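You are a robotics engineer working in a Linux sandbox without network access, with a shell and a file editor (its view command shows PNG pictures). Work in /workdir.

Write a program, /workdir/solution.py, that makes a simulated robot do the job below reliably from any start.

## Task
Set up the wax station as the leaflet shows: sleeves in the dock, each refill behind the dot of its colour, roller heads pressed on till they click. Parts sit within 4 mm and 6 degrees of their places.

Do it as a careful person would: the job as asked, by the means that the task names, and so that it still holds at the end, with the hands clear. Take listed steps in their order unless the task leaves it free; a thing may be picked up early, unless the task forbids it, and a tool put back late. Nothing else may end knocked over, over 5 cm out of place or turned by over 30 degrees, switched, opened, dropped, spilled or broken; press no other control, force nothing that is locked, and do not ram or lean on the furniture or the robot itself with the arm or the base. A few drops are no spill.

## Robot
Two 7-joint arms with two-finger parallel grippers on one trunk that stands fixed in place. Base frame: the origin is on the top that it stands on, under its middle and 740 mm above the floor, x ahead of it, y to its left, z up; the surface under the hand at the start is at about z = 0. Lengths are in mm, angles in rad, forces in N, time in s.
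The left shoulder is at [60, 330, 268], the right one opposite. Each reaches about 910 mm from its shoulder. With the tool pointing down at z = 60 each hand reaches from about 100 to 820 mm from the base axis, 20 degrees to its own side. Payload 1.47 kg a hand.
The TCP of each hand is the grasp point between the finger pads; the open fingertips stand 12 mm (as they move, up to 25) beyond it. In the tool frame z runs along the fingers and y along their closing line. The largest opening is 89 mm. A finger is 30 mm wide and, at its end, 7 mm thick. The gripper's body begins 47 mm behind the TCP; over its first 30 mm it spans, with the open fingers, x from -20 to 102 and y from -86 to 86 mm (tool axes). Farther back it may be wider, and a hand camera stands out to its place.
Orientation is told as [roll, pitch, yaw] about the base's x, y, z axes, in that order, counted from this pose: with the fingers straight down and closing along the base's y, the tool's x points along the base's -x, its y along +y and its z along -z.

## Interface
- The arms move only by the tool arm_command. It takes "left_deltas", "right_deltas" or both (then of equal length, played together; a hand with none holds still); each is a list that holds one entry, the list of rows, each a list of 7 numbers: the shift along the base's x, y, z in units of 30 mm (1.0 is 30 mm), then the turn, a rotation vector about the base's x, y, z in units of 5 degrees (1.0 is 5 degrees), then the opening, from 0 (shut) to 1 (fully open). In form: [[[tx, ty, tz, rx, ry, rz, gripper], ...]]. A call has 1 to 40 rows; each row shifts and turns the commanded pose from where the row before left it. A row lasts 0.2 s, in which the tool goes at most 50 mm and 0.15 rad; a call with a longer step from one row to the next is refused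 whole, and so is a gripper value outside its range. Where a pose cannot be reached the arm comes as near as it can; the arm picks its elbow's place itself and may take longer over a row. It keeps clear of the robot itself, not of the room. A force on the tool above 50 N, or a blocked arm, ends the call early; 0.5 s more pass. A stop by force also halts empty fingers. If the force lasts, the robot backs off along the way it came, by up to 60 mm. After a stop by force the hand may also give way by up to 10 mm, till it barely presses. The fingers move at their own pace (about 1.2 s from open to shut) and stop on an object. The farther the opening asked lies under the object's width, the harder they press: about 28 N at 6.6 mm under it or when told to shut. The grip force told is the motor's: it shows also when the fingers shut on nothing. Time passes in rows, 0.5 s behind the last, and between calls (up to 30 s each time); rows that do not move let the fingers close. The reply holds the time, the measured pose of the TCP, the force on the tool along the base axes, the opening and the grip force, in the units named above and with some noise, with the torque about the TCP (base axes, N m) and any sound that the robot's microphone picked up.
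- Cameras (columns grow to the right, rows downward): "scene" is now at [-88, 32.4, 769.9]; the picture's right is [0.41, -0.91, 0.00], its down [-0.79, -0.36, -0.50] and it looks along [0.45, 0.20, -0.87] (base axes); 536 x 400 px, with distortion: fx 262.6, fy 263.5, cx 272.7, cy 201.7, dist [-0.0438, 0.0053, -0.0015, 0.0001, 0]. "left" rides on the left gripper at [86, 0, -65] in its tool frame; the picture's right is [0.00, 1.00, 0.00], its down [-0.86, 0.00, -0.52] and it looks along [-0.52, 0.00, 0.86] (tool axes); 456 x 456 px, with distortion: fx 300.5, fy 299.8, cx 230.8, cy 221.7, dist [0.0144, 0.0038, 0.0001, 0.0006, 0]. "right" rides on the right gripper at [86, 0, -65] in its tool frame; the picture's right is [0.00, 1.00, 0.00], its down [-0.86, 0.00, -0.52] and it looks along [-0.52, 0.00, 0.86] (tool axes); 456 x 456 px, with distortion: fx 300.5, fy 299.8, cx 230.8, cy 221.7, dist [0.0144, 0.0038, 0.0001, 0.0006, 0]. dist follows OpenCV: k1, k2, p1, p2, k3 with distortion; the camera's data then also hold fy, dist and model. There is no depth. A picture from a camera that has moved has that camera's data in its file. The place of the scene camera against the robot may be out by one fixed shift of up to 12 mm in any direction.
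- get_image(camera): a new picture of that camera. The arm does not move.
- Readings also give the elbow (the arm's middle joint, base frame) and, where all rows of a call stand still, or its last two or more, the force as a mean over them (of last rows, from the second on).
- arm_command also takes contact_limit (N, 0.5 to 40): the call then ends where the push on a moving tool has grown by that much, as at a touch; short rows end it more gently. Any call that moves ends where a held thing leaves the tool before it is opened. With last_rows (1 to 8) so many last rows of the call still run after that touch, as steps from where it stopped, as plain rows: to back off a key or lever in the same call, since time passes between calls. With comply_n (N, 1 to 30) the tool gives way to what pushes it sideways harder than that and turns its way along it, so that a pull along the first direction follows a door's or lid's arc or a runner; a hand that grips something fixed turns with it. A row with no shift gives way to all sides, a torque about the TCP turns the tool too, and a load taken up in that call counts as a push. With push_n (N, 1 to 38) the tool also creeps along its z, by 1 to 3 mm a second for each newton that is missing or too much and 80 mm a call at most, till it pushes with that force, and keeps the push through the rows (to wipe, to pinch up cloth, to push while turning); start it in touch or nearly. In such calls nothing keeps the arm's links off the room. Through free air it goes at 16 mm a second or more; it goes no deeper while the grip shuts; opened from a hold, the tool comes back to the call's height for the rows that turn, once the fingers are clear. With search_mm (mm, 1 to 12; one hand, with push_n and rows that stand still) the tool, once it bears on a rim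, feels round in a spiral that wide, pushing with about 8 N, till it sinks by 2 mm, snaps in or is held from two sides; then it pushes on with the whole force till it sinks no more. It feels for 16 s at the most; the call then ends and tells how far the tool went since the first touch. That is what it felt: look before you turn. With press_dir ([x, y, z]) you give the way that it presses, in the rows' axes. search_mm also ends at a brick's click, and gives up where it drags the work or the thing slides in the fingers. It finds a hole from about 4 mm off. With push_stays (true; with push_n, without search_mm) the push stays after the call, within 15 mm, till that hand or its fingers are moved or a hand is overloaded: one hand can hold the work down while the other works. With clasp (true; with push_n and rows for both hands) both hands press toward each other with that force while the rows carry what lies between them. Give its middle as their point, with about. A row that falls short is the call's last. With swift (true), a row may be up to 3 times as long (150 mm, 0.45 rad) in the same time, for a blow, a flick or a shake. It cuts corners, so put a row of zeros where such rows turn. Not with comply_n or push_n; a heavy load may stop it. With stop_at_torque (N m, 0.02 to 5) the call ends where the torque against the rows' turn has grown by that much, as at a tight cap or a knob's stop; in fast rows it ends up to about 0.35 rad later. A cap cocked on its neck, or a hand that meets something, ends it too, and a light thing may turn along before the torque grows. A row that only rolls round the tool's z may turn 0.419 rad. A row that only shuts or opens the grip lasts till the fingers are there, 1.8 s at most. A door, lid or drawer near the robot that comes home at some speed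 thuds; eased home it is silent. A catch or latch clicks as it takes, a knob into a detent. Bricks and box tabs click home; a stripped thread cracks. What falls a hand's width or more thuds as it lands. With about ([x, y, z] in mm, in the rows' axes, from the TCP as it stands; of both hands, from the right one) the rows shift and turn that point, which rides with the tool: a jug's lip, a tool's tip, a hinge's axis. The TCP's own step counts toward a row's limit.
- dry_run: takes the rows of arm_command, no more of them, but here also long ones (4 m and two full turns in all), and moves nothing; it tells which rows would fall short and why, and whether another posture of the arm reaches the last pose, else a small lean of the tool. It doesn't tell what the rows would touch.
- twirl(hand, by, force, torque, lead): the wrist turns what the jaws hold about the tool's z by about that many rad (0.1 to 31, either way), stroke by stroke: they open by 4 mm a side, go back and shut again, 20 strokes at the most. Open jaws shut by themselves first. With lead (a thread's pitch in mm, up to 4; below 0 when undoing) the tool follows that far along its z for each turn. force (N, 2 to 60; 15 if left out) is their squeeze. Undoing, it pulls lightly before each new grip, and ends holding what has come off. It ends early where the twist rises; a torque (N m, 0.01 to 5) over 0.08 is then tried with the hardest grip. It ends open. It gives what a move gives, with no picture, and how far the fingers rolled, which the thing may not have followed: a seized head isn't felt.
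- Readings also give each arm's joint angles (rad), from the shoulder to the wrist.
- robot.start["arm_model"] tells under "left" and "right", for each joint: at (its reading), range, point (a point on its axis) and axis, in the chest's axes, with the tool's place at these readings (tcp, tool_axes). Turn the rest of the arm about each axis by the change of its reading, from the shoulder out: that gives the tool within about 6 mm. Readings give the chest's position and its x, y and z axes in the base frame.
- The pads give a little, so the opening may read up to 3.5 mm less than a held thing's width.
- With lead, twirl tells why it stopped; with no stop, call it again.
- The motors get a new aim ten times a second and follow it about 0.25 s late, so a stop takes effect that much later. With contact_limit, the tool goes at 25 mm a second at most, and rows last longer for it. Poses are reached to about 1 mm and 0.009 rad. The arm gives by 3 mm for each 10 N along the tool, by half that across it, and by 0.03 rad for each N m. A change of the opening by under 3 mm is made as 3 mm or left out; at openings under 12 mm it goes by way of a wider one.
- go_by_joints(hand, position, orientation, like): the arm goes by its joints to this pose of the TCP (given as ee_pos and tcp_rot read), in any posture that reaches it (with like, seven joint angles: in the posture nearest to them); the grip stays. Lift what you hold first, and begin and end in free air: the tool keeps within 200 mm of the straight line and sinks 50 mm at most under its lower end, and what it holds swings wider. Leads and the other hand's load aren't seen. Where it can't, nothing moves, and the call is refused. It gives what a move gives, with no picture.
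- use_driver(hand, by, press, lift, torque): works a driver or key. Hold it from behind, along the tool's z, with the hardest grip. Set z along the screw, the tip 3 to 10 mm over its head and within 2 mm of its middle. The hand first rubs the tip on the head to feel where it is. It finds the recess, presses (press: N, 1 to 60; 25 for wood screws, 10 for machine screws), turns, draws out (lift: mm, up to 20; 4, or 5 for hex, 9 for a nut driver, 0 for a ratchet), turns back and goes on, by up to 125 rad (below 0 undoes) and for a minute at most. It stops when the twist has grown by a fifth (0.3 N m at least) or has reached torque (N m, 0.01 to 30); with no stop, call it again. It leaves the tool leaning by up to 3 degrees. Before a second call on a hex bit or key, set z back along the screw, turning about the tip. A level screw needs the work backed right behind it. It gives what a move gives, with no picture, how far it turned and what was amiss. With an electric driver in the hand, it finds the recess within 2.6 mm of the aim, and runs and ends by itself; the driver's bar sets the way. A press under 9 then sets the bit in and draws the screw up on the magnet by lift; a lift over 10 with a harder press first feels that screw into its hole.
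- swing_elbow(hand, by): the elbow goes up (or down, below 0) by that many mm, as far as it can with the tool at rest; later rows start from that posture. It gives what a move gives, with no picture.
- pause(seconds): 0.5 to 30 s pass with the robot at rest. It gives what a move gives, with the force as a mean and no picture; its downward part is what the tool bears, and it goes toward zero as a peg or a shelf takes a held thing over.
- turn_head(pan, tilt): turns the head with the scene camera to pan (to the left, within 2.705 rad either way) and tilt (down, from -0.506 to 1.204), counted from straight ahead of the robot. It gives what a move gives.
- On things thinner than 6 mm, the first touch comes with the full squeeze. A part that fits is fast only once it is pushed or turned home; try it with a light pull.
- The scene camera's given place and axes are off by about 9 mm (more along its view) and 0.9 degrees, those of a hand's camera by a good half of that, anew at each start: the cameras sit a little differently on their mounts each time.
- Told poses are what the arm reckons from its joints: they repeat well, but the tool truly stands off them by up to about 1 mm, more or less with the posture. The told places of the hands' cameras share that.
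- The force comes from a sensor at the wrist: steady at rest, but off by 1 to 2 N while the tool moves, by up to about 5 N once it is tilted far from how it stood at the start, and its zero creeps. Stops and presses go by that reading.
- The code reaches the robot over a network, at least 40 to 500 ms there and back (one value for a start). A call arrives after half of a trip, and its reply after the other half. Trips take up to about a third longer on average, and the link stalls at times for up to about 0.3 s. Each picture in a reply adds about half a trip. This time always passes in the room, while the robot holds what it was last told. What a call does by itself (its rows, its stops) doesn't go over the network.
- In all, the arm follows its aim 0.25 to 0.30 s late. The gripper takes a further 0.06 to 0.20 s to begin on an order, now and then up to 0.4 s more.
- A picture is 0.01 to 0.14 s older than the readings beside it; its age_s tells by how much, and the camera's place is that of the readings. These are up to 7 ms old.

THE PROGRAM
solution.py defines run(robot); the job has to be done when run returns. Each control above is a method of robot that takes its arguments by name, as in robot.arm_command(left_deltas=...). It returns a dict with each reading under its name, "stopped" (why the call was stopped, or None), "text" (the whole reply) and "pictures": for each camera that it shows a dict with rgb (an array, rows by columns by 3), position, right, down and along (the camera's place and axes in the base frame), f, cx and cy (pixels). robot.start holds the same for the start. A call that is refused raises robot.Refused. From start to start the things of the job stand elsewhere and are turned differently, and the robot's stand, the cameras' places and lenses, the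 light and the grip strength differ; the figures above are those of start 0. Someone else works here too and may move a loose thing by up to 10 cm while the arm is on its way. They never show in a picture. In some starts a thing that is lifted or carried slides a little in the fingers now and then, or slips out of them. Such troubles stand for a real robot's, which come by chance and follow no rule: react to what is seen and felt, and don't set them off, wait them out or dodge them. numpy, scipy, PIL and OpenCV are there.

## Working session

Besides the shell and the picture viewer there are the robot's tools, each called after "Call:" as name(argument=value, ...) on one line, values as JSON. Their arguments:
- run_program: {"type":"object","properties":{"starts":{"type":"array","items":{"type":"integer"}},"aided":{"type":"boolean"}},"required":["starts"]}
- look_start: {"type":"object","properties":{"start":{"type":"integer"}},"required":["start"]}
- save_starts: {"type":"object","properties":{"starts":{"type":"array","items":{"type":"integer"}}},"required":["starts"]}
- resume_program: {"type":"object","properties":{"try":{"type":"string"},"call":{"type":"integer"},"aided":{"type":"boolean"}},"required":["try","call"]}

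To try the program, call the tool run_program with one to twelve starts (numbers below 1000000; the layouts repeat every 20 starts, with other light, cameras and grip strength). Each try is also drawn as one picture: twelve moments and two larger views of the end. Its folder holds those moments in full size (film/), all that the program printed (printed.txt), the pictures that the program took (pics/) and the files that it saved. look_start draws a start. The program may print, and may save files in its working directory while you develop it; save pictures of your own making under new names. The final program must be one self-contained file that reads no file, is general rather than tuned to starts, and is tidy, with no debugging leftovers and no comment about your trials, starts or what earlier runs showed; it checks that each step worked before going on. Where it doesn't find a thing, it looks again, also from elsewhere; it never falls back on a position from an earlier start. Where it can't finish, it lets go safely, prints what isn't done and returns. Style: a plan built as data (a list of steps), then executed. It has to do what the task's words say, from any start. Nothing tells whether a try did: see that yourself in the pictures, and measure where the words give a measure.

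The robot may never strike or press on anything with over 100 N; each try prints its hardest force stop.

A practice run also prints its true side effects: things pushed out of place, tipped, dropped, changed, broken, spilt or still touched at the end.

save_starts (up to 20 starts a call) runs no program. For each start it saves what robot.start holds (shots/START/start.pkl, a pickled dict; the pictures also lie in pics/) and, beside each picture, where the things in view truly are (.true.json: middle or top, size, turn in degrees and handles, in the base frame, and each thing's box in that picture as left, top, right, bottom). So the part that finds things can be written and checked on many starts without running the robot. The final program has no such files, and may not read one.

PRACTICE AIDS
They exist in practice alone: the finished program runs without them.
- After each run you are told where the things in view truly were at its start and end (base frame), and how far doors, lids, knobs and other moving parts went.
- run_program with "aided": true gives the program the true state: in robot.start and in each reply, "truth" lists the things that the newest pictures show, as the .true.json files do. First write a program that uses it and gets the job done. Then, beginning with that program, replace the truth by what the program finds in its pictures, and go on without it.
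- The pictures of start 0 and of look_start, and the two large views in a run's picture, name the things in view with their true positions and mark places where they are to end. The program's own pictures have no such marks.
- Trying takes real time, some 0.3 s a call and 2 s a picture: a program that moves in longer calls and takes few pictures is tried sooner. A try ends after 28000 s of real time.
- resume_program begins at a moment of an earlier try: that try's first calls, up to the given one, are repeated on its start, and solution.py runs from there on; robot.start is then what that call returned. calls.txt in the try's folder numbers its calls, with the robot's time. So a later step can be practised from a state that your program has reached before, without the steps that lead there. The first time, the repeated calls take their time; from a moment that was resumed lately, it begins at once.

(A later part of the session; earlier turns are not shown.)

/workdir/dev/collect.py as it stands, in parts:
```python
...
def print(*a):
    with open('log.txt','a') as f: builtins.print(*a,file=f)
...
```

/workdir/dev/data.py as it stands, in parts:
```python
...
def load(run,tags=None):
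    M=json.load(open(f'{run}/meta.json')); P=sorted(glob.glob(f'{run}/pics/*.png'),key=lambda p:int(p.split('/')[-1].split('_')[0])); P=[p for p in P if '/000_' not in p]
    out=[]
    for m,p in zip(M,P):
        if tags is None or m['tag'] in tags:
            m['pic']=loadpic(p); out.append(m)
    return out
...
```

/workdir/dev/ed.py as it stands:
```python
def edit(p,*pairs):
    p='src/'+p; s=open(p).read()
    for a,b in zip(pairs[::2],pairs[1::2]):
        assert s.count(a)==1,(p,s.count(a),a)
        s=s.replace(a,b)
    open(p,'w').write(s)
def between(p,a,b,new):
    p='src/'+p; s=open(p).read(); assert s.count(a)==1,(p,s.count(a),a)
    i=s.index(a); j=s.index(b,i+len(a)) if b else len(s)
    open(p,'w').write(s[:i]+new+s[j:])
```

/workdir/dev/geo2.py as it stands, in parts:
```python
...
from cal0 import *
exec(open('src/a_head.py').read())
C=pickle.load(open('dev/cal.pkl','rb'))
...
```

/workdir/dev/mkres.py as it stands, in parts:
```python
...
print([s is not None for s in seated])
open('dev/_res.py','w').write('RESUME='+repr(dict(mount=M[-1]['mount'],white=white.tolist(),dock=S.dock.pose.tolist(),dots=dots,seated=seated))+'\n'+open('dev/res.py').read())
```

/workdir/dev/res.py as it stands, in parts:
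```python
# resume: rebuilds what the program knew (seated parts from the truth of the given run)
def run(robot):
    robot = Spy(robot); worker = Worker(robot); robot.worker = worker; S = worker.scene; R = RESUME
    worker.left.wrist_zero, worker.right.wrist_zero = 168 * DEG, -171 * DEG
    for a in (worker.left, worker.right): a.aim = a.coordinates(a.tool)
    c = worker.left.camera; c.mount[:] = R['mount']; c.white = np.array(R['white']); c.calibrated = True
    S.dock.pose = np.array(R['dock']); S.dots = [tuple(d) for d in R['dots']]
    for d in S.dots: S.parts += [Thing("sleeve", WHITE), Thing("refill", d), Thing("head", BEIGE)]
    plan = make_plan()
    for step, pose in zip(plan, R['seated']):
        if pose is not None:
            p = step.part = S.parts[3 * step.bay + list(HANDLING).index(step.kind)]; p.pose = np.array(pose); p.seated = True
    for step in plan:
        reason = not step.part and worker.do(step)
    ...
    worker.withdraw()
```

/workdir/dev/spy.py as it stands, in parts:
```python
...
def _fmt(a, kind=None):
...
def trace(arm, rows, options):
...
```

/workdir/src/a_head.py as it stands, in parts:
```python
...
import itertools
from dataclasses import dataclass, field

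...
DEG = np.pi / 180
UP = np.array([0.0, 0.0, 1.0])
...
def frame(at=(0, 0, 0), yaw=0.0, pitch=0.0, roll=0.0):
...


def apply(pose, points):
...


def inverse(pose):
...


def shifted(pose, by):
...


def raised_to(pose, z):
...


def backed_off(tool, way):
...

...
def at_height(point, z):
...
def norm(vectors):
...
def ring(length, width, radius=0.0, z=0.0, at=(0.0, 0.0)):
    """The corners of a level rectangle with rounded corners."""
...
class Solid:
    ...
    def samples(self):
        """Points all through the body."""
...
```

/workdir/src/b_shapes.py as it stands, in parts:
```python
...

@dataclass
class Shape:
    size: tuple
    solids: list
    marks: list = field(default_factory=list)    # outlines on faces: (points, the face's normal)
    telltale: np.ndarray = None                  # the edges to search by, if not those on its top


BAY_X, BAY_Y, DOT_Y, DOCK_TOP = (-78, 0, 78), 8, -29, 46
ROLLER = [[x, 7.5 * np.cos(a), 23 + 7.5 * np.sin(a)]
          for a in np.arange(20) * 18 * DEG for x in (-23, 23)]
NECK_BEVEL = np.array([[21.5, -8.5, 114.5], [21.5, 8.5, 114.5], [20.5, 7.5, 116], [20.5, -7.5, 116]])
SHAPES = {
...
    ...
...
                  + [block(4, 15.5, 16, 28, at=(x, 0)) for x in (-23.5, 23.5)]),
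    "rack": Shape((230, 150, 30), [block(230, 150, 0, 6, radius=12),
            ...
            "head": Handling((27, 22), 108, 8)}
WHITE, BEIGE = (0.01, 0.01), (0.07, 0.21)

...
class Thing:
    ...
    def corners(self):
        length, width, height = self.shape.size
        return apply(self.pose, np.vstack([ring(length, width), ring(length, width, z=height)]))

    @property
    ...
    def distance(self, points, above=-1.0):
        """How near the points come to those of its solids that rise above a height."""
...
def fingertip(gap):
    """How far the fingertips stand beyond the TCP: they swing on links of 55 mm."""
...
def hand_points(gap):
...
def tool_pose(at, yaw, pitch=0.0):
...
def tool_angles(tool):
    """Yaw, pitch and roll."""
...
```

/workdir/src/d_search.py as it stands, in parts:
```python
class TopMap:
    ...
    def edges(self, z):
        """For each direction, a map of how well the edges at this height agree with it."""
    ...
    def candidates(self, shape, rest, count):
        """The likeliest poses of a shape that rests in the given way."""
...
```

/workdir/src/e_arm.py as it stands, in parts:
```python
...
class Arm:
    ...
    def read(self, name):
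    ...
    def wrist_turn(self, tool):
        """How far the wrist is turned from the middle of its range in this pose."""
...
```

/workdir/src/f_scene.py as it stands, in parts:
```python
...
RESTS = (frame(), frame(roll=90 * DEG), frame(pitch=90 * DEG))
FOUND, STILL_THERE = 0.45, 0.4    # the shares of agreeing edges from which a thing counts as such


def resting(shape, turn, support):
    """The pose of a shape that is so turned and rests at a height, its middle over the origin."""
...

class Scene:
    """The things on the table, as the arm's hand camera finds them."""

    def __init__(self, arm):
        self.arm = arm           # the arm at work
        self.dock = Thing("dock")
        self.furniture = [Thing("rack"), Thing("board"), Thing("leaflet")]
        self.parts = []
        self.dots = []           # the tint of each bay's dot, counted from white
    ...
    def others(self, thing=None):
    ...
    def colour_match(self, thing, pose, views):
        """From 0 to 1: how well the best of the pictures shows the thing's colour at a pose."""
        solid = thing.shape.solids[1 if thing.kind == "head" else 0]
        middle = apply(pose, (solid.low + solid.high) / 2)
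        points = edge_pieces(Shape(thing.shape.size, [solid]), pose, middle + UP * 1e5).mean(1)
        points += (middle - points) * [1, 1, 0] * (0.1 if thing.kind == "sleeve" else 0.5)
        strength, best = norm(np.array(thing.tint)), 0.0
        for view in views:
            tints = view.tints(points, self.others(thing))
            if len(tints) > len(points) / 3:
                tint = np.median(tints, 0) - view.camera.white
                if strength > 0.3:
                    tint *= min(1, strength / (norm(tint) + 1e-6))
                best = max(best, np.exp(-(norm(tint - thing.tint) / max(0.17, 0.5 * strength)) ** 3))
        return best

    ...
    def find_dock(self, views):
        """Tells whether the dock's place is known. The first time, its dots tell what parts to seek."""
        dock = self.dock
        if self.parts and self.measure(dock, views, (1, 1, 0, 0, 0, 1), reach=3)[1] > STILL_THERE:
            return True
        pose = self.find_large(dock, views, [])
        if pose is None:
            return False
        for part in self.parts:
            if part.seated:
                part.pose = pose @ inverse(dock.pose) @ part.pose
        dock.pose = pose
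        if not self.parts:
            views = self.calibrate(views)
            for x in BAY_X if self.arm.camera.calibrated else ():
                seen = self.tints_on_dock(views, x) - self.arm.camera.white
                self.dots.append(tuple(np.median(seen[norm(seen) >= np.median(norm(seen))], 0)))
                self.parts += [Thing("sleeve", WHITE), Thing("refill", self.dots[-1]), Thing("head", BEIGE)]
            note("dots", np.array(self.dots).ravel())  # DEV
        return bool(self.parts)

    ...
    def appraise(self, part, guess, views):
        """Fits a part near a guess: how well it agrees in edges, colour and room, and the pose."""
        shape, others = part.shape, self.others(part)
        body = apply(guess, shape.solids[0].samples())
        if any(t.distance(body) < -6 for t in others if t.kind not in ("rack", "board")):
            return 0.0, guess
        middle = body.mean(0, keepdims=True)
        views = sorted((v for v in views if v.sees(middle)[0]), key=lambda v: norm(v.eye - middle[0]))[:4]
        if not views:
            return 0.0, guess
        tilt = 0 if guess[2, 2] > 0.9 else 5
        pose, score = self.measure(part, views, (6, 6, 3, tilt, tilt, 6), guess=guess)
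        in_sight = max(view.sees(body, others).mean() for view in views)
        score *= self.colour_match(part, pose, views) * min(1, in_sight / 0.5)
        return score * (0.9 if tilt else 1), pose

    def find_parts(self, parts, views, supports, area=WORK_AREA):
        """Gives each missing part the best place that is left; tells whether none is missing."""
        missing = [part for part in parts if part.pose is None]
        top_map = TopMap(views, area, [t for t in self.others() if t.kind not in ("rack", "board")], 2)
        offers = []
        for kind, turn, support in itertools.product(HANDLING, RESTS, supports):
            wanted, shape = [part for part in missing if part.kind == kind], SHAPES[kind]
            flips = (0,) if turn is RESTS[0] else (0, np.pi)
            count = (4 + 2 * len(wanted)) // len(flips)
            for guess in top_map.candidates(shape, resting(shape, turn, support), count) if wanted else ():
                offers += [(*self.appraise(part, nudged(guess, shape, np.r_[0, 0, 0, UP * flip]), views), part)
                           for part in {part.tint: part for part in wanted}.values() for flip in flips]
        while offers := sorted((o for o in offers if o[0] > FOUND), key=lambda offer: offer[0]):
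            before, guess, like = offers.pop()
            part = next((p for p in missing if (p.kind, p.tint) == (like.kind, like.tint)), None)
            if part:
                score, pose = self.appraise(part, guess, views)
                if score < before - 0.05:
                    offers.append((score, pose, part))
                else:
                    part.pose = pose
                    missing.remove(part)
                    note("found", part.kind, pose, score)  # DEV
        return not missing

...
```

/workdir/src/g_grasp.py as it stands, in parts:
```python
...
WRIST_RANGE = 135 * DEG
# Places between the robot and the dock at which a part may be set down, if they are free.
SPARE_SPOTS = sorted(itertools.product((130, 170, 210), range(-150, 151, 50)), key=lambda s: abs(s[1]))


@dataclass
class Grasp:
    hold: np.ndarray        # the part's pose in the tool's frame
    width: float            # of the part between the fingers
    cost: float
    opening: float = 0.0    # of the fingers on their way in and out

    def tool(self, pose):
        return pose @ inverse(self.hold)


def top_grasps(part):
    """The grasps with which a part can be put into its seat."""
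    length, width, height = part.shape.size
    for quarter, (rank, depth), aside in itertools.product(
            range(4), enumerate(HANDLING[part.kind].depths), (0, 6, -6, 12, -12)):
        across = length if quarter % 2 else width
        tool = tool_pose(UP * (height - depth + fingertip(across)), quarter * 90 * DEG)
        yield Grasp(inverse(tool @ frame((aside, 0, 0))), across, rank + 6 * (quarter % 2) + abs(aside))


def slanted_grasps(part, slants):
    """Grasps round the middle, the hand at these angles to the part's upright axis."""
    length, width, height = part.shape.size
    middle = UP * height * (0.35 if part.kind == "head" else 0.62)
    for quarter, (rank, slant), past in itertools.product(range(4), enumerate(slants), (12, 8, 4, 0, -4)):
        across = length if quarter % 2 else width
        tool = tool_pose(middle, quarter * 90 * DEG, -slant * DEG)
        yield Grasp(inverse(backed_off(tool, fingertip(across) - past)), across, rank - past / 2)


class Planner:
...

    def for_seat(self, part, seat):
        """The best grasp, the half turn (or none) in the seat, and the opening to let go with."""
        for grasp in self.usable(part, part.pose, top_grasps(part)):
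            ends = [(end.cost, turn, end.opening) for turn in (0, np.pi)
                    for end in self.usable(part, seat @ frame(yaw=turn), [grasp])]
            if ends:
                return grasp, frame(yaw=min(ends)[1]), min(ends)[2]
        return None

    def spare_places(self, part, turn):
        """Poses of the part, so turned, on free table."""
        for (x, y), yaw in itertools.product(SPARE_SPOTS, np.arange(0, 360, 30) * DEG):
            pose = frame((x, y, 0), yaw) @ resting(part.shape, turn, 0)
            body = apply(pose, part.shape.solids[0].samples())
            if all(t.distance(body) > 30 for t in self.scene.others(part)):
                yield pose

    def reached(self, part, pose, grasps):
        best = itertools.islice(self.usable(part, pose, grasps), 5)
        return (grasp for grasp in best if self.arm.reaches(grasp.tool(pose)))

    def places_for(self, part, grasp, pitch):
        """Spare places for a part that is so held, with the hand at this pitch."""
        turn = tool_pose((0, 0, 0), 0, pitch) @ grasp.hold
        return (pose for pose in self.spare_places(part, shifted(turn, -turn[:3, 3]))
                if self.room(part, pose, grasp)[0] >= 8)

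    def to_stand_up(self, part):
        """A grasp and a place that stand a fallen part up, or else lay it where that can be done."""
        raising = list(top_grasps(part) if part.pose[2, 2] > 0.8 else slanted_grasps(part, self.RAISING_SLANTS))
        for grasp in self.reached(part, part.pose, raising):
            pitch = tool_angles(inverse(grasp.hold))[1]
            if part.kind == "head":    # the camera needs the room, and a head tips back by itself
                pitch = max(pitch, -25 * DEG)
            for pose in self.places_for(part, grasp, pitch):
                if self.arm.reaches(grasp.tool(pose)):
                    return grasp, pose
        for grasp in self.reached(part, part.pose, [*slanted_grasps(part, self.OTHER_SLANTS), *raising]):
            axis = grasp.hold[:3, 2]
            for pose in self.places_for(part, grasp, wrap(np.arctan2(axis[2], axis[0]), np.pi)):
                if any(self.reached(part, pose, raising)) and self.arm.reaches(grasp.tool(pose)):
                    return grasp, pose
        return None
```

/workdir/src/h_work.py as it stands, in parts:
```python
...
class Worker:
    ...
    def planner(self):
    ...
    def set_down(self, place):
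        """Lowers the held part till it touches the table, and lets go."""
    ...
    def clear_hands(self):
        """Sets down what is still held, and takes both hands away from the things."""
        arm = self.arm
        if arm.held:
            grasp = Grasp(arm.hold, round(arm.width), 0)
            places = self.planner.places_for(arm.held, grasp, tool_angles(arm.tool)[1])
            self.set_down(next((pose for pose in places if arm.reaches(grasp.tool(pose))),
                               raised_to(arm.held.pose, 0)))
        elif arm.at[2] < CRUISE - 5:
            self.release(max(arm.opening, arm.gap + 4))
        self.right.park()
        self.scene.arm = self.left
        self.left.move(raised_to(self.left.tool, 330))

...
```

View /workdir/pics/a.png

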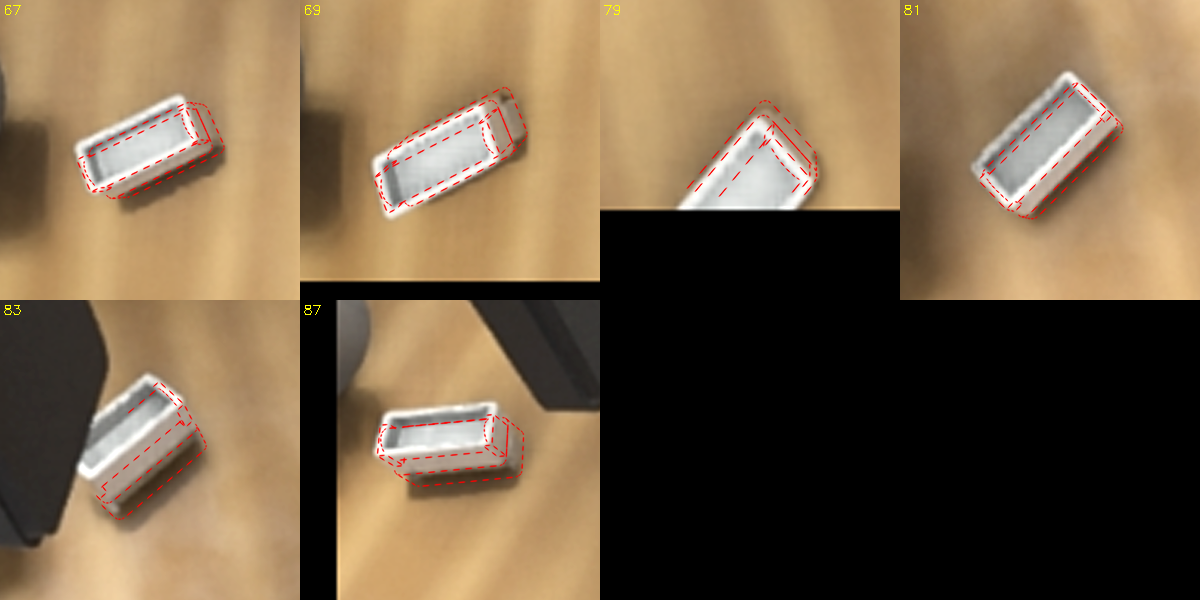

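```bash
cd /workdir && python3 - <<'E'
exec(open('dev/ed.py').read())
edit('b_shapes.py',
"""    telltale: np.ndarray = None                  # the edges to search by, if not those on its top
""","""    telltale: np.ndarray = None                  # the edges to search by, if not those on its top

    @functools.cached_property
    def corners(self):
        return np.unique(np.vstack([solid.edges.reshape(-1, 3) for solid in self.solids]), axis=0)

    def resting(self, turn, support=0.0):
        \"\"\"Its pose when it is so turned and rests at a height, its middle over the origin.\"\"\"
        middle = apply(turn, UP * self.size[2] / 2)
        return shifted(turn, -at_height(middle, apply(turn, self.corners)[:, 2].min() - support))
""",
"""at=(x, 0)) for x in (-23.5, 23.5)]),""","""at=(x, 0)) for x in (-23.5, 23.5)],
                  [(ring(44, 18, z=1), -UP)]),""")
between('b_shapes.py',"@dataclass\nclass Handling","WHITE, BEIGE",'''@dataclass
class Handling:
    """How a kind of part is held, how it sits on the thing that takes it, and how it falls."""
    depths: tuple    # how far the fingertips reach down from its top, the best first
    seat: float      # the height of its foot over the foot of the thing that takes it
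    entry: float     # its way from the rim to the seat
    steady: float    # the tilt (degrees) from which it drops back onto its foot
    fallen: tuple    # the turns in which it lies once it has fallen over


ON_END, ON_SIDE = frame(pitch=90 * DEG), frame(roll=90 * DEG)
HANDLING = {
    "sleeve": Handling((34, 25, 17), 18, 28, 3, (ON_END, ON_SIDE)),
    "refill": Handling((25,), 12, 88, 3, (ON_END, ON_SIDE)),
    "head": Handling((27, 22), 108, 8, 31, (ON_END, frame(roll=110 * DEG), frame(roll=170 * DEG))),
}
''')
edit('b_shapes.py',"""        length, width, height = self.shape.size
        return apply(self.pose, np.vstack([ring(length, width), ring(length, width, z=height)]))
""","""        return apply(self.pose, self.shape.corners)
""")
between('f_scene.py',"RESTS =","class Scene:",'''FOUND, STILL_THERE = 0.45, 0.4    # the shares of agreeing edges from which a thing counts as such


''')
edit('f_scene.py',
"""        solid = thing.shape.solids[1 if thing.kind == "head" else 0]
""","""        roller = thing.kind == "head" and pose[2, 2] > -0.7
        solid, wanted = thing.shape.solids[int(roller)], BEIGE if roller else thing.tint
""",
"strength, best = norm(np.array(thing.tint)), 0.0","strength, best = norm(np.array(wanted)), 0.0",
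"norm(tint - thing.tint)","norm(tint - wanted)",
'Thing("head", BEIGE)','Thing("head", WHITE)',
"""        if any(t.distance(body) < -6 for t in others if t.kind not in ("rack", "board")):""",
"""        if any(t.distance(body) < -6 for t in others if (part.kind, t.kind) != ("refill", "rack")):""",
"""        for kind, turn, support in itertools.product(HANDLING, RESTS, supports):
            wanted, shape = [part for part in missing if part.kind == kind], SHAPES[kind]
            flips = (0,) if turn is RESTS[0] else (0, np.pi)
            count = (4 + 2 * len(wanted)) // len(flips)
            for guess in top_map.candidates(shape, resting(shape, turn, support), count) if wanted else ():
""","""        rests = [(kind, turn) for kind in HANDLING for turn in (frame(), *HANDLING[kind].fallen)]
        for (kind, turn), support in itertools.product(rests, supports):
            wanted, shape = [part for part in missing if part.kind == kind], SHAPES[kind]
            flips = (0,) if turn[2, 2] > 0.9 else (0, np.pi)
            count = (6 + 2 * len(wanted)) // len(flips)
            for guess in top_map.candidates(shape, shape.resting(turn, support), count) if wanted else ():
""")
between('g_grasp.py',"# Places between","def top_grasps",'''# Places between the robot and the dock at which a part may be set down, if they are free.
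SPARE_SPOTS = sorted(itertools.product((190, 220, 160, 130), range(-150, 151, 50)), key=lambda s: abs(s[1]))


@dataclass
class Grasp:
    hold: np.ndarray           # the part's pose in the tool's frame
    width: float               # of the part between the fingers
    cost: float = 0.0
    opening: float = 0.0       # of the fingers on their way in and out
    rest: np.ndarray = None    # how the part is turned when it is set down on the table

    def tool(self, pose):
        return pose @ inverse(self.hold)

    def clears(self, pose, floor):
        """Whether the hand comes from above, and stays over a floor, with the part at this pose."""
        tool = self.tool(pose)
        return (tool[2, 2] < -0.45 and abs(tool[2, 1]) < 0.5
                and apply(tool, hand_points(self.width))[:, 2].min() > floor + 2)


''')
between('g_grasp.py',"def slanted_grasps(","    def for_seat(",'''def slanted_grasps(kind):
    """Grasps round a part's middle, the hand at any angle to its upright axis."""
    length, width, height = SHAPES[kind].size
    middle = UP * height * (0.35 if kind == "head" else 0.66)
    for quarter, slant, past in itertools.product(range(4), range(-180, 180, 5), (12, 8, 4, 0, -4)):
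        across = length if quarter % 2 else width
        hold = inverse(backed_off(tool_pose(middle, quarter * 90 * DEG, slant * DEG), fingertip(across) - past))
        if apply(hold, SHAPES[kind].corners)[:, 2].min() > fingertip(across) - 48:
            yield Grasp(hold, across, -past / 2)


@functools.cache
def turning_grasps(kind, upright):
    """The grasps from which the hand, by pitching, can set a part down upright, or else lying."""
    shape, handling, grasps = SHAPES[kind], HANDLING[kind], []
    ups = [UP] if upright else [turn[2, :3] * [s, s, 1] for turn in handling.fallen for s in (1, -1)]
    tools = {pitch: tool_pose((0, 0, 0), 0, pitch * DEG) for pitch in range(-55, 56, 5)}
    for grasp in slanted_grasps(kind):
        ways = []
        for pitch, tool in tools.items():
            miss = np.arccos((ups @ (tool @ grasp.hold)[2, :3]).max().clip(-1, 1)) / DEG
            if miss < (handling.steady if upright else 3):
                ways.append(replace(grasp, cost=grasp.cost + miss / 5 + abs(pitch - 10) / 15,
                                    rest=shape.resting(tool @ grasp.hold)))
        grasps += sorted((way for way in ways if way.clears(way.rest, 0)), key=lambda way: way.cost)[:1]
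    return grasps


class Planner:
    """Chooses grasps, and places to set parts down, for which the hand has room."""

    def __init__(self, scene):
        self.scene, self.arm = scene, scene.arm

    def room(self, part, pose, grasp):
        """The fingers' best clearance on their way in, and the opening that gives it."""
        tool, floor = grasp.tool(pose), apply(pose, part.shape.corners)[:, 2].min()
        best = -np.inf, 0
        if abs(self.arm.wrist_turn(tool)) < WRIST_RANGE and grasp.clears(pose, max(floor, 0)):
            for play in (8, 6, 4, 2.5):
                opening = round(grasp.width + 2 * play)
                if play > best[0]:
                    points = np.vstack([apply(backed_off(tool, way), hand_points(opening)) for way in (0, 45)])
                    free = min(t.distance(points, above=floor + 4) for t in self.scene.others(part))
                    best = max(best, (min(play, free), opening))
        return best

    def usable(self, part, pose, grasps):
        """Those of the grasps that have room with the part at this pose, the best first."""
        def cost(grasp):
            tool = grasp.tool(pose)
            return grasp.cost + 8 * (1 + tool[2, 2]) + abs(self.arm.mirror * self.arm.wrist_turn(tool) + 0.5)

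        found = []
        for grasp in sorted((grasp for grasp in grasps if grasp.clears(pose, 0)), key=cost):
            while found and found[0].cost <= cost(grasp):
                yield found.pop(0)
            room, opening = self.room(part, pose, grasp)
            if room > 1:
                found.append(replace(grasp, cost=cost(grasp) + 20 * (1 / room - 1 / 8), opening=opening))
                found.sort(key=lambda grasp: grasp.cost)
        yield from found

''')
between('g_grasp.py',"    def spare_places(",None,'''    def reached(self, part, pose, grasps):
        """The usable grasps that are in the arm's reach, the best first, leaving out near likes."""
        tried = []
        for grasp in self.usable(part, pose, grasps):
            if all(np.trace(grasp.hold[:3, :3].T @ other[:3, :3]) < 1 + 2 * np.cos(8 * DEG) for other in tried):
                tried.append(grasp.hold)
                if self.arm.reaches(grasp.tool(pose)):
                    yield grasp

    def places_for(self, part, grasp):
        """Poses on free table in which the hand has room to set down a part that is so held."""
        for x, y in SPARE_SPOTS:
            poses = [frame((x, y, 0), yaw * DEG) @ grasp.rest for yaw in range(0, 360, 30)]
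            for pose in sorted(poses, key=lambda pose: abs(self.arm.wrist_turn(grasp.tool(pose)))):
                body = apply(pose, part.shape.solids[0].samples())
                if (all(t.distance(body) > 30 for t in self.scene.others(part))
                        and self.room(part, pose, grasp)[0] >= 8 and self.arm.reaches(grasp.tool(pose))):
                    yield pose

    def to_stand_up(self, part):
        """A grasp and a place that stand a part up, or else lay it where that can be done."""
        raising = turning_grasps(part.kind, upright=True)
        for grasps in (raising, turning_grasps(part.kind, upright=False)):
            for grasp in itertools.islice(self.reached(part, part.pose, grasps), 3):
                for pose in itertools.islice(self.places_for(part, grasp), 24):
                    if grasps is raising or any(self.reached(part, pose, raising)):
                        return grasp, pose
        return None
''')
edit('a_head.py',"from dataclasses import dataclass, field","from dataclasses import dataclass, field, replace")
edit('h_work.py',"""            grasp = Grasp(arm.hold, round(arm.width), 0)
            places = self.planner.places_for(arm.held, grasp, tool_angles(arm.tool)[1])
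            self.set_down(next((pose for pose in places if arm.reaches(grasp.tool(pose))),
                               raised_to(arm.held.pose, 0)))
""","""            grasp = Grasp(arm.hold, round(arm.width), rest=arm.held.shape.resting(arm.held.pose))
            self.set_down(next(self.planner.places_for(arm.held, grasp), raised_to(arm.held.pose, 0)))
""")
s=open('dev/res.py').read().replace('"head", BEIGE','"head", WHITE'); open('dev/res.py','w').write(s)
E
cat > dev/t9.py <<'E'
exec(open('dev/lib.py').read()); exec(open('dev/spy.py').read())
class R: start=pickle.load(open('shots/0/start.pkl','rb'))
arm=Arm(R(),sys.argv[1]); N=[0]
def reaches(t): N[0]+=1; return True
arm.reaches=reaches
S=Scene(arm); S.dock.pose=frame((366,193,0),-73*DEG)
for t,p in zip(S.furniture,(frame((320,-90,0),-90*DEG),frame((320,470,0),-90*DEG),frame((572,220,0),-93*DEG))): t.pose=p
P=Planner(S)
for kind in HANDLING:
    t0=time.time(); print(kind,len(turning_grasps(kind,upright=True)),len(turning_grasps(kind,upright=False)),time.time()-t0)
    for i,turn in enumerate((frame(),*HANDLING[kind].fallen)):
        for yaw in (0,100,200,290)[:4 if i else 1]:
            p=Thing(kind,WHITE,frame((200,-220,0),yaw*DEG)@SHAPES[kind].resting(turn)); S.parts=[p]; t0=time.time(); N[0]=0
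            w=P.to_stand_up(p)
            print(' ',i,yaw,w and (w[0].width,round(w[0].cost,1),(tool_angles(w[0].tool(p.pose))/DEG)[:2].round(),(tool_angles(w[0].tool(w[1]))/DEG)[:2].round(),_fmt(w[1]),round(fingertip(w[0].width)-apply(w[0].hold,SHAPES[kind].corners)[:,2].min())),N[0],'%.1fs'%(time.time()-t0))
E
python3 dev/t9.py left | sed 's/array//g; s/np.float64//g'
```

```text
sleeve 324 464 0.3866455554962158
  0 0 (62, (-5.2), ([90.,  5.]), ([180.,   5.]), '<190.0 0.0 0.0 y90.0 t0>', 47) 2 0.0s
  1 0 (38, (7.0), ([ 0., 35.]), ([ 90., -55.]), '<190.0 -0.0 0.0 y90.0 t0>', 44) 2 0.1s
  1 100 (38, (6.4), ([100.,  35.]), ([ 90., -55.]), '<190.0 -0.0 0.0 y90.0 t0>', 44) 2 0.0s
  1 200 (38, (5.2), ([ 20., -35.]), ([90., 55.]), '<190.0 0.0 0.0 y-90.0 t0>', 44) 2 0.0s
  1 290 (38, (5.2), ([110., -35.]), ([90., 55.]), '<190.0 0.0 0.0 y-90.0 t0>', 44) 2 0.0s
  2 0 (62, (0.9), ([ 90., -35.]), ([180.,  55.]), '<190.0 0.0 0.0 y90.0 t0>', 42) 2 0.0s
  2 100 (62, (2.8), ([10., 35.]), ([180., -55.]), '<190.0 -0.0 0.0 y-90.0 t0>', 42) 2 0.1s
  2 200 (62, (2.6), ([110.,  35.]), ([180., -55.]), '<190.0 -0.0 0.0 y-90.0 t0>', 42) 2 0.0s
  2 290 (62, (1.2), ([ 20., -35.]), ([180.,  55.]), '<190.0 0.0 0.0 y90.0 t0>', 42) 2 0.0s
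refill 328 406 0.40105700492858887
  0 0 (49, (-3.2), ([90.,  5.]), ([90.,  5.]), '<190.0 0.0 0.0 y-0.0 t0>', 48) 2 0.0s
  1 0 (23, (2.9), ([ 0., 35.]), ([ 90., -55.]), '<190.0 -0.0 0.0 y90.0 t0>', 48) 2 0.1s
  1 100 (23, (2.4), ([100.,  35.]), ([ 90., -55.]), '<190.0 -0.0 0.0 y90.0 t0>', 48) 2 0.0s
  1 200 (23, (1.2), ([ 20., -35.]), ([90., 55.]), '<190.0 0.0 0.0 y-90.0 t0>', 48) 2 0.0s
  1 290 (23, (1.2), ([110., -35.]), ([90., 55.]), '<190.0 0.0 0.0 y-90.0 t0>', 48) 2 0.0s
  2 0 (49, (4.9), ([ 90., -35.]), ([90., 55.]), '<190.0 -0.0 0.0 y-0.0 t0>', 29) 2 0.0s
  2 100 (49, (6.8), ([10., 35.]), ([ 90., -55.]), '<190.0 0.0 0.0 y180.0 t0>', 29) 2 0.0s
  2 200 (49, (6.6), ([110.,  35.]), ([ 90., -55.]), '<190.0 0.0 0.0 y180.0 t0>', 29) 2 0.0s
  2 290 (49, (5.2), ([ 20., -35.]), ([90., 55.]), '<190.0 -0.0 0.0 y-0.0 t0>', 29) 2 0.0s
head 536 776 0.989516019821167
  0 0 (51, (-2.9), ([90.,  0.]), ([150.,   0.]), '<190.0 0.0 0.0 y60.0 t0>', 28) 2 0.0s
  1 0 (25, (4.2), ([ 0., 55.]), ([ 90., -15.]), '<190.0 -5.1 8.0 y90.0 t20>', 42) 2 0.1s
  1 100 (25, (3.7), ([100.,  55.]), ([ 90., -15.]), '<190.0 -5.1 8.0 y90.0 t20>', 42) 2 0.0s
  1 200 (25, (2.6), ([ 20., -40.]), ([90., 25.]), '<190.0 6.3 9.9 y-90.0 t25>', 43) 2 0.0s
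  1 290 (25, (2.7), ([110., -40.]), ([90., 25.]), '<190.0 6.3 9.9 y-90.0 t25>', 43) 2 0.0s
  2 0 (51, (9.6), ([ 90., -35.]), ([150.,  50.]), '<184.5 3.2 4.4 y60.0 t25>', 13) 2 0.0s
  2 100 (51, (11.8), ([10., 50.]), ([ 30., -35.]), '<184.5 -3.2 4.4 y120.0 t25>', 15) 2 0.0s
  2 200 (51, (11.7), ([110.,  50.]), ([ 30., -35.]), '<184.5 -3.2 4.4 y120.0 t25>', 15) 2 0.0s
  2 290 (51, (9.9), ([ 20., -35.]), ([150.,  50.]), '<184.5 3.2 4.4 y60.0 t25>', 13) 2 0.0s
  3 0 None 75 0.7s
  3 100 None 75 0.8s
  3 200 None 75 0.7s
  3 290 None 75 0.7s
```

```bash
cd /workdir && wc -l src/*.py && cat src/a_head.py src/b_shapes.py
```

```text
  129 src/a_head.py
  142 src/b_shapes.py
  146 src/c_view.py
   49 src/d_search.py
  135 src/e_arm.py
  270 src/f_scene.py
  137 src/g_grasp.py
  270 src/h_work.py
 1278 total
"""Sets up the wax station: sleeves into the dock, refills behind their dots, heads clicked on.

The left arm does the work. Things are found by fitting their shapes to the edges in the pictures
of its hand camera, whose mount is first calibrated on the dock's dots. Lengths are in mm.
"""
import functools
import itertools
from dataclasses import dataclass, field, replace

import cv2
import numpy as np
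from scipy.optimize import least_squares
from scipy.spatial import ConvexHull
from scipy.spatial.transform import Rotation

DEG = np.pi / 180
UP = np.array([0.0, 0.0, 1.0])


# ---------------------------------------------------------------- geometry

def frame(at=(0, 0, 0), yaw=0.0, pitch=0.0, roll=0.0):
    pose = np.eye(4)
    pose[:3, :3] = Rotation.from_euler("xyz", [roll, pitch, yaw]).as_matrix()
    pose[:3, 3] = at
    return pose


def apply(pose, points):
    return np.asarray(points, float) @ pose[:3, :3].T + pose[:3, 3]


def inverse(pose):
    return np.linalg.inv(pose)


def shifted(pose, by):
    return frame(by) @ pose


def raised_to(pose, z):
    return shifted(pose, UP * (z - pose[2, 3]))


def backed_off(tool, way):
    return tool @ frame((0, 0, -way))


def heading(vector):
    return np.arctan2(vector[1], vector[0])


def wrap(angle, period=2 * np.pi):
    return (angle + period / 2) % period - period / 2


def at_height(point, z):
    return np.array([point[0], point[1], z], float)


def norm(vectors):
    return np.linalg.norm(vectors, axis=-1)


def ring(length, width, radius=0.0, z=0.0, at=(0.0, 0.0)):
    """The corners of a level rectangle with rounded corners."""
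    points = []
    for k, (sx, sy) in enumerate(((1, 1), (-1, 1), (-1, -1), (1, -1))):
        for a in (k + np.linspace(0, 1, 4 if radius else 1)) * np.pi / 2:
            points.append([at[0] + sx * (length / 2 - radius) + radius * np.cos(a),
                           at[1] + sy * (width / 2 - radius) + radius * np.sin(a), z])
    return np.array(points)


class Solid:
    """A convex body spanned by rings of points."""

    def __init__(self, *rings):
        points = np.unique(np.vstack(rings).round(6), axis=0)
        hull = ConvexHull(points)
        self.low, self.high = points.min(0), points.max(0)
        self.planes = np.unique(hull.equations.round(4), axis=0)
        normal = hull.equations[:, :3]
        pairs = [(a, b) for a, others in enumerate(hull.neighbors) for b in others
                 if a < b and normal[a] @ normal[b] < 0.999]
        self.edges = np.array([points[np.intersect1d(*hull.simplices[[a, b]])] for a, b in pairs])
        self.sides = normal[np.array(pairs)]

    def outline(self, eye):
        """The silhouette and the sharp creases as seen from a point."""
        facing = np.einsum("ijk,ik->ij", self.sides, eye - self.edges[:, 0]) > 0
        sharp = np.sum(self.sides[:, 0] * self.sides[:, 1], axis=1) < 0.5
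        return self.edges[(facing[:, 0] != facing[:, 1]) | (sharp & facing.any(1))]

    def hides(self, eye, points, margin):
        """Which of the points this body, grown by a margin, hides from the eye."""
        start = self.planes[:, :3] @ eye + self.planes[:, 3] - margin
        rate = (points - eye) @ self.planes[:, :3].T
        rate[np.abs(rate) < 1e-9] = 1e-9
        cut = -start / rate
        return np.where(rate < 0, cut, 0).max(1) < np.where(rate > 0, cut, 1).min(1).clip(max=1)

    def distance(self, points):
        """How far the points are outside at the least; below 0 inside."""
        return (points @ self.planes[:, :3].T + self.planes[:, 3]).max(-1)

    @functools.cache
    def samples(self):
        """Points all through the body."""
        axes = [np.linspace(a, b, 3 + int(b - a) // 12) for a, b in zip(self.low, self.high)]
        grid = np.stack(np.meshgrid(*axes), -1).reshape(-1, 3)
        on_edges = np.linspace(self.edges[:, 0], self.edges[:, 1], 5).reshape(-1, 3)
        return np.vstack([grid[self.distance(grid) < 0.1], on_edges])


def block(length, width, bottom, top, radius=0.0, bevel=0.0, foot=0.0, at=(0.0, 0.0)):
    """An upright block with rounded corners and a bevel at its top and at its foot."""
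    levels = ((foot, bottom), (0, bottom + foot), (0, top - bevel), (bevel, top))
    return Solid(*(ring(length - 2 * cut, width - 2 * cut, max(radius - cut, 0), z, at)
                   for cut, z in levels))


def print_on_faces(length, bottom, top, depth, x=0.0):
    """A rectangle on the front face and its like on the back face, each with its normal."""
    flat = ring(length, top - bottom, at=(x, (top + bottom) / 2))
    return [(flat[:, [0, 2, 1]] + [0, side * depth / 2, 0], np.array([0, side, 0]))
            for side in (-1, 1)]


# ---------------------------------------------------------------- the things
# A thing's frame: origin under its middle, x along its long side, its front towards -y.

@dataclass
class Shape:
    size: tuple
    solids: list
    marks: list = field(default_factory=list)    # outlines on faces: (points, the face's normal)
    telltale: np.ndarray = None                  # the edges to search by, if not those on its top

    def corners(self):
        return np.unique(np.vstack([solid.edges.reshape(-1, 3) for solid in self.solids]), axis=0)

    def resting(self, turn, support=0.0):
        """Its pose when it is so turned and rests at a height, its middle over the origin."""
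        middle = apply(turn, UP * self.size[2] / 2)
        return shifted(turn, -at_height(middle, apply(turn, self.corners)[:, 2].min() - support))


BAY_X, BAY_Y, DOT_Y, DOCK_TOP = (-78, 0, 78), 8, -29, 46
ROLLER = [[x, 7.5 * np.cos(a), 23 + 7.5 * np.sin(a)]
          for a in np.arange(20) * 18 * DEG for x in (-23, 23)]
NECK_BEVEL = np.array([[21.5, -8.5, 114.5], [21.5, 8.5, 114.5], [20.5, 7.5, 116], [20.5, -7.5, 116]])
SHAPES = {
    "dock": Shape((250, 92, 46), [block(250, 92, 0, DOCK_TOP, radius=16, bevel=2.5, foot=2.5)],
                  [(ring(63, 39, 8, DOCK_TOP - 2, (x, BAY_Y)), UP) for x in BAY_X]
                  + [(ring(16, 16, 8, DOCK_TOP, (x, DOT_Y)), UP) for x in BAY_X]),
    "dot": Shape((16, 16, 0), [block(16, 16, -0.1, 0, radius=8)]),
    "sleeve": Shape((62, 38, 100), [block(62, 38, 0, 100, radius=7.5, bevel=1.5, foot=3)],
                    [(ring(50, 24, 2.5, 99), UP)]
                    + [m for x in (-13, 0, 13) for m in print_on_faces(6, 33, 84, 38, x)]),
    "refill": Shape((49, 23, 116), [block(49, 23, 0, 108, radius=4, foot=2),
                                    block(43, 17, 107, 116, bevel=1.2)],
                    [(NECK_BEVEL * [end, 1, 1], np.array([end, 0, 0])) for end in (-1, 1)]
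                    + print_on_faces(38, 86, 104, 23)),
    "head": Shape((51, 25, 30), [block(51, 25, 0, 16, radius=3, foot=2), Solid(ROLLER)]
                  + [block(4, 15.5, 16, 28, at=(x, 0)) for x in (-23.5, 23.5)],
                  [(ring(44, 18, z=1), -UP)]),
    "rack": Shape((230, 150, 30), [block(230, 150, 0, 6, radius=12),
                                   block(212, 40, 6, 30, at=(0, 40))]),
    "board": Shape((250, 100, 6), [block(250, 100, 0, 6, radius=12)]),
    "leaflet": Shape((420, 193, 265), [Solid(ring(420, 193), ring(420, 1, z=265))],
                     telltale=np.array([[[x, -96, 0], [x + 6, -96, 0]] for x in range(-210, 210, 6)])),
}


@dataclass
class Handling:
    """How a kind of part is held, how it sits on the thing that takes it, and how it falls."""
    depths: tuple    # how far the fingertips reach down from its top, the best first
    seat: float      # the height of its foot over the foot of the thing that takes it
    entry: float     # its way from the rim to the seat
    steady: float    # the tilt (degrees) from which it drops back onto its foot
    fallen: tuple    # the turns in which it lies once it has fallen over


ON_END, ON_SIDE = frame(pitch=90 * DEG), frame(roll=90 * DEG)
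HANDLING = {
    "sleeve": Handling((34, 25, 17), 18, 28, 3, (ON_END, ON_SIDE)),
    "refill": Handling((25,), 12, 88, 3, (ON_END, ON_SIDE)),
    "head": Handling((27, 22), 108, 8, 31, (ON_END, frame(roll=110 * DEG), frame(roll=170 * DEG))),
}
WHITE, BEIGE = (0.01, 0.01), (0.07, 0.21)


@dataclass(eq=False)
class Thing:
    kind: str
    tint: tuple = None
    pose: np.ndarray = None      # None while it is not known
    seated: bool = False

    @property
    def shape(self):
        return SHAPES[self.kind]

    @property
    def middle(self):
        return apply(self.pose, UP * self.shape.size[2] / 2)

    @property
    def corners(self):
        return apply(self.pose, self.shape.corners)

    @property
    def top(self):
        return at_height(self.middle, self.corners[:, 2].max())

    @property
    def heading(self):
        """The direction of one of its level sides."""
        return heading(self.pose[:, np.abs(self.pose[2, :2]).round().argmin()])

    @property
    def upright(self):
        return self.pose[2, 2] > np.cos(2 * DEG)

    def distance(self, points, above=-1.0):
        """How near the points come to those of its solids that rise above a height."""
        local = apply(inverse(self.pose), points)
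        return min((solid.distance(local).min() for solid in self.shape.solids
                    if apply(self.pose, solid.edges)[..., 2].max() > above), default=np.inf)


# ---------------------------------------------------------------- the hand, in the tool's frame

TOOL_DOWN = np.diag([-1.0, 1.0, -1.0, 1.0])
OPEN = 88.8
CAMERA, CLEAR_SIGHT = np.array([86, 0, -65]), np.array([-0.35, 0, 0.937])
HAND_BODY = [block(122, 60, -100, -47, at=(41, 0)), block(100, 110, -260, -77, radius=30)]


def fingertip(gap):
    """How far the fingertips stand beyond the TCP: they swing on links of 55 mm."""
    return np.sqrt(55 ** 2 - (gap / 2 - 9) ** 2) - 30.5


@functools.cache
def finger_solids(gap):
    def slab(side, thickness, z, inner=gap / 2):
        return ring(30, thickness, z=z, at=(0, side * (inner + thickness / 2)))

    tip = fingertip(gap)
    return [solid for side in (-1, 1) for solid in (
        Solid(slab(side, 7, tip), slab(side, 7, tip - 18)),
        Solid(slab(side, 12, tip - 18), slab(side, 12, tip - 39)),
        Solid(slab(side, 18, tip - 39), slab(side, 75, -47, inner=10)))]


@functools.cache
def hand_points(gap):
    return np.vstack([solid.samples() for solid in finger_solids(gap) + HAND_BODY])


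def tool_pose(at, yaw, pitch=0.0):
    return frame(at, yaw, pitch) @ TOOL_DOWN


def tool_angles(tool):
    """Yaw, pitch and roll."""
    return Rotation.from_matrix((tool @ TOOL_DOWN)[:3, :3]).as_euler("xyz")[::-1].copy()
```

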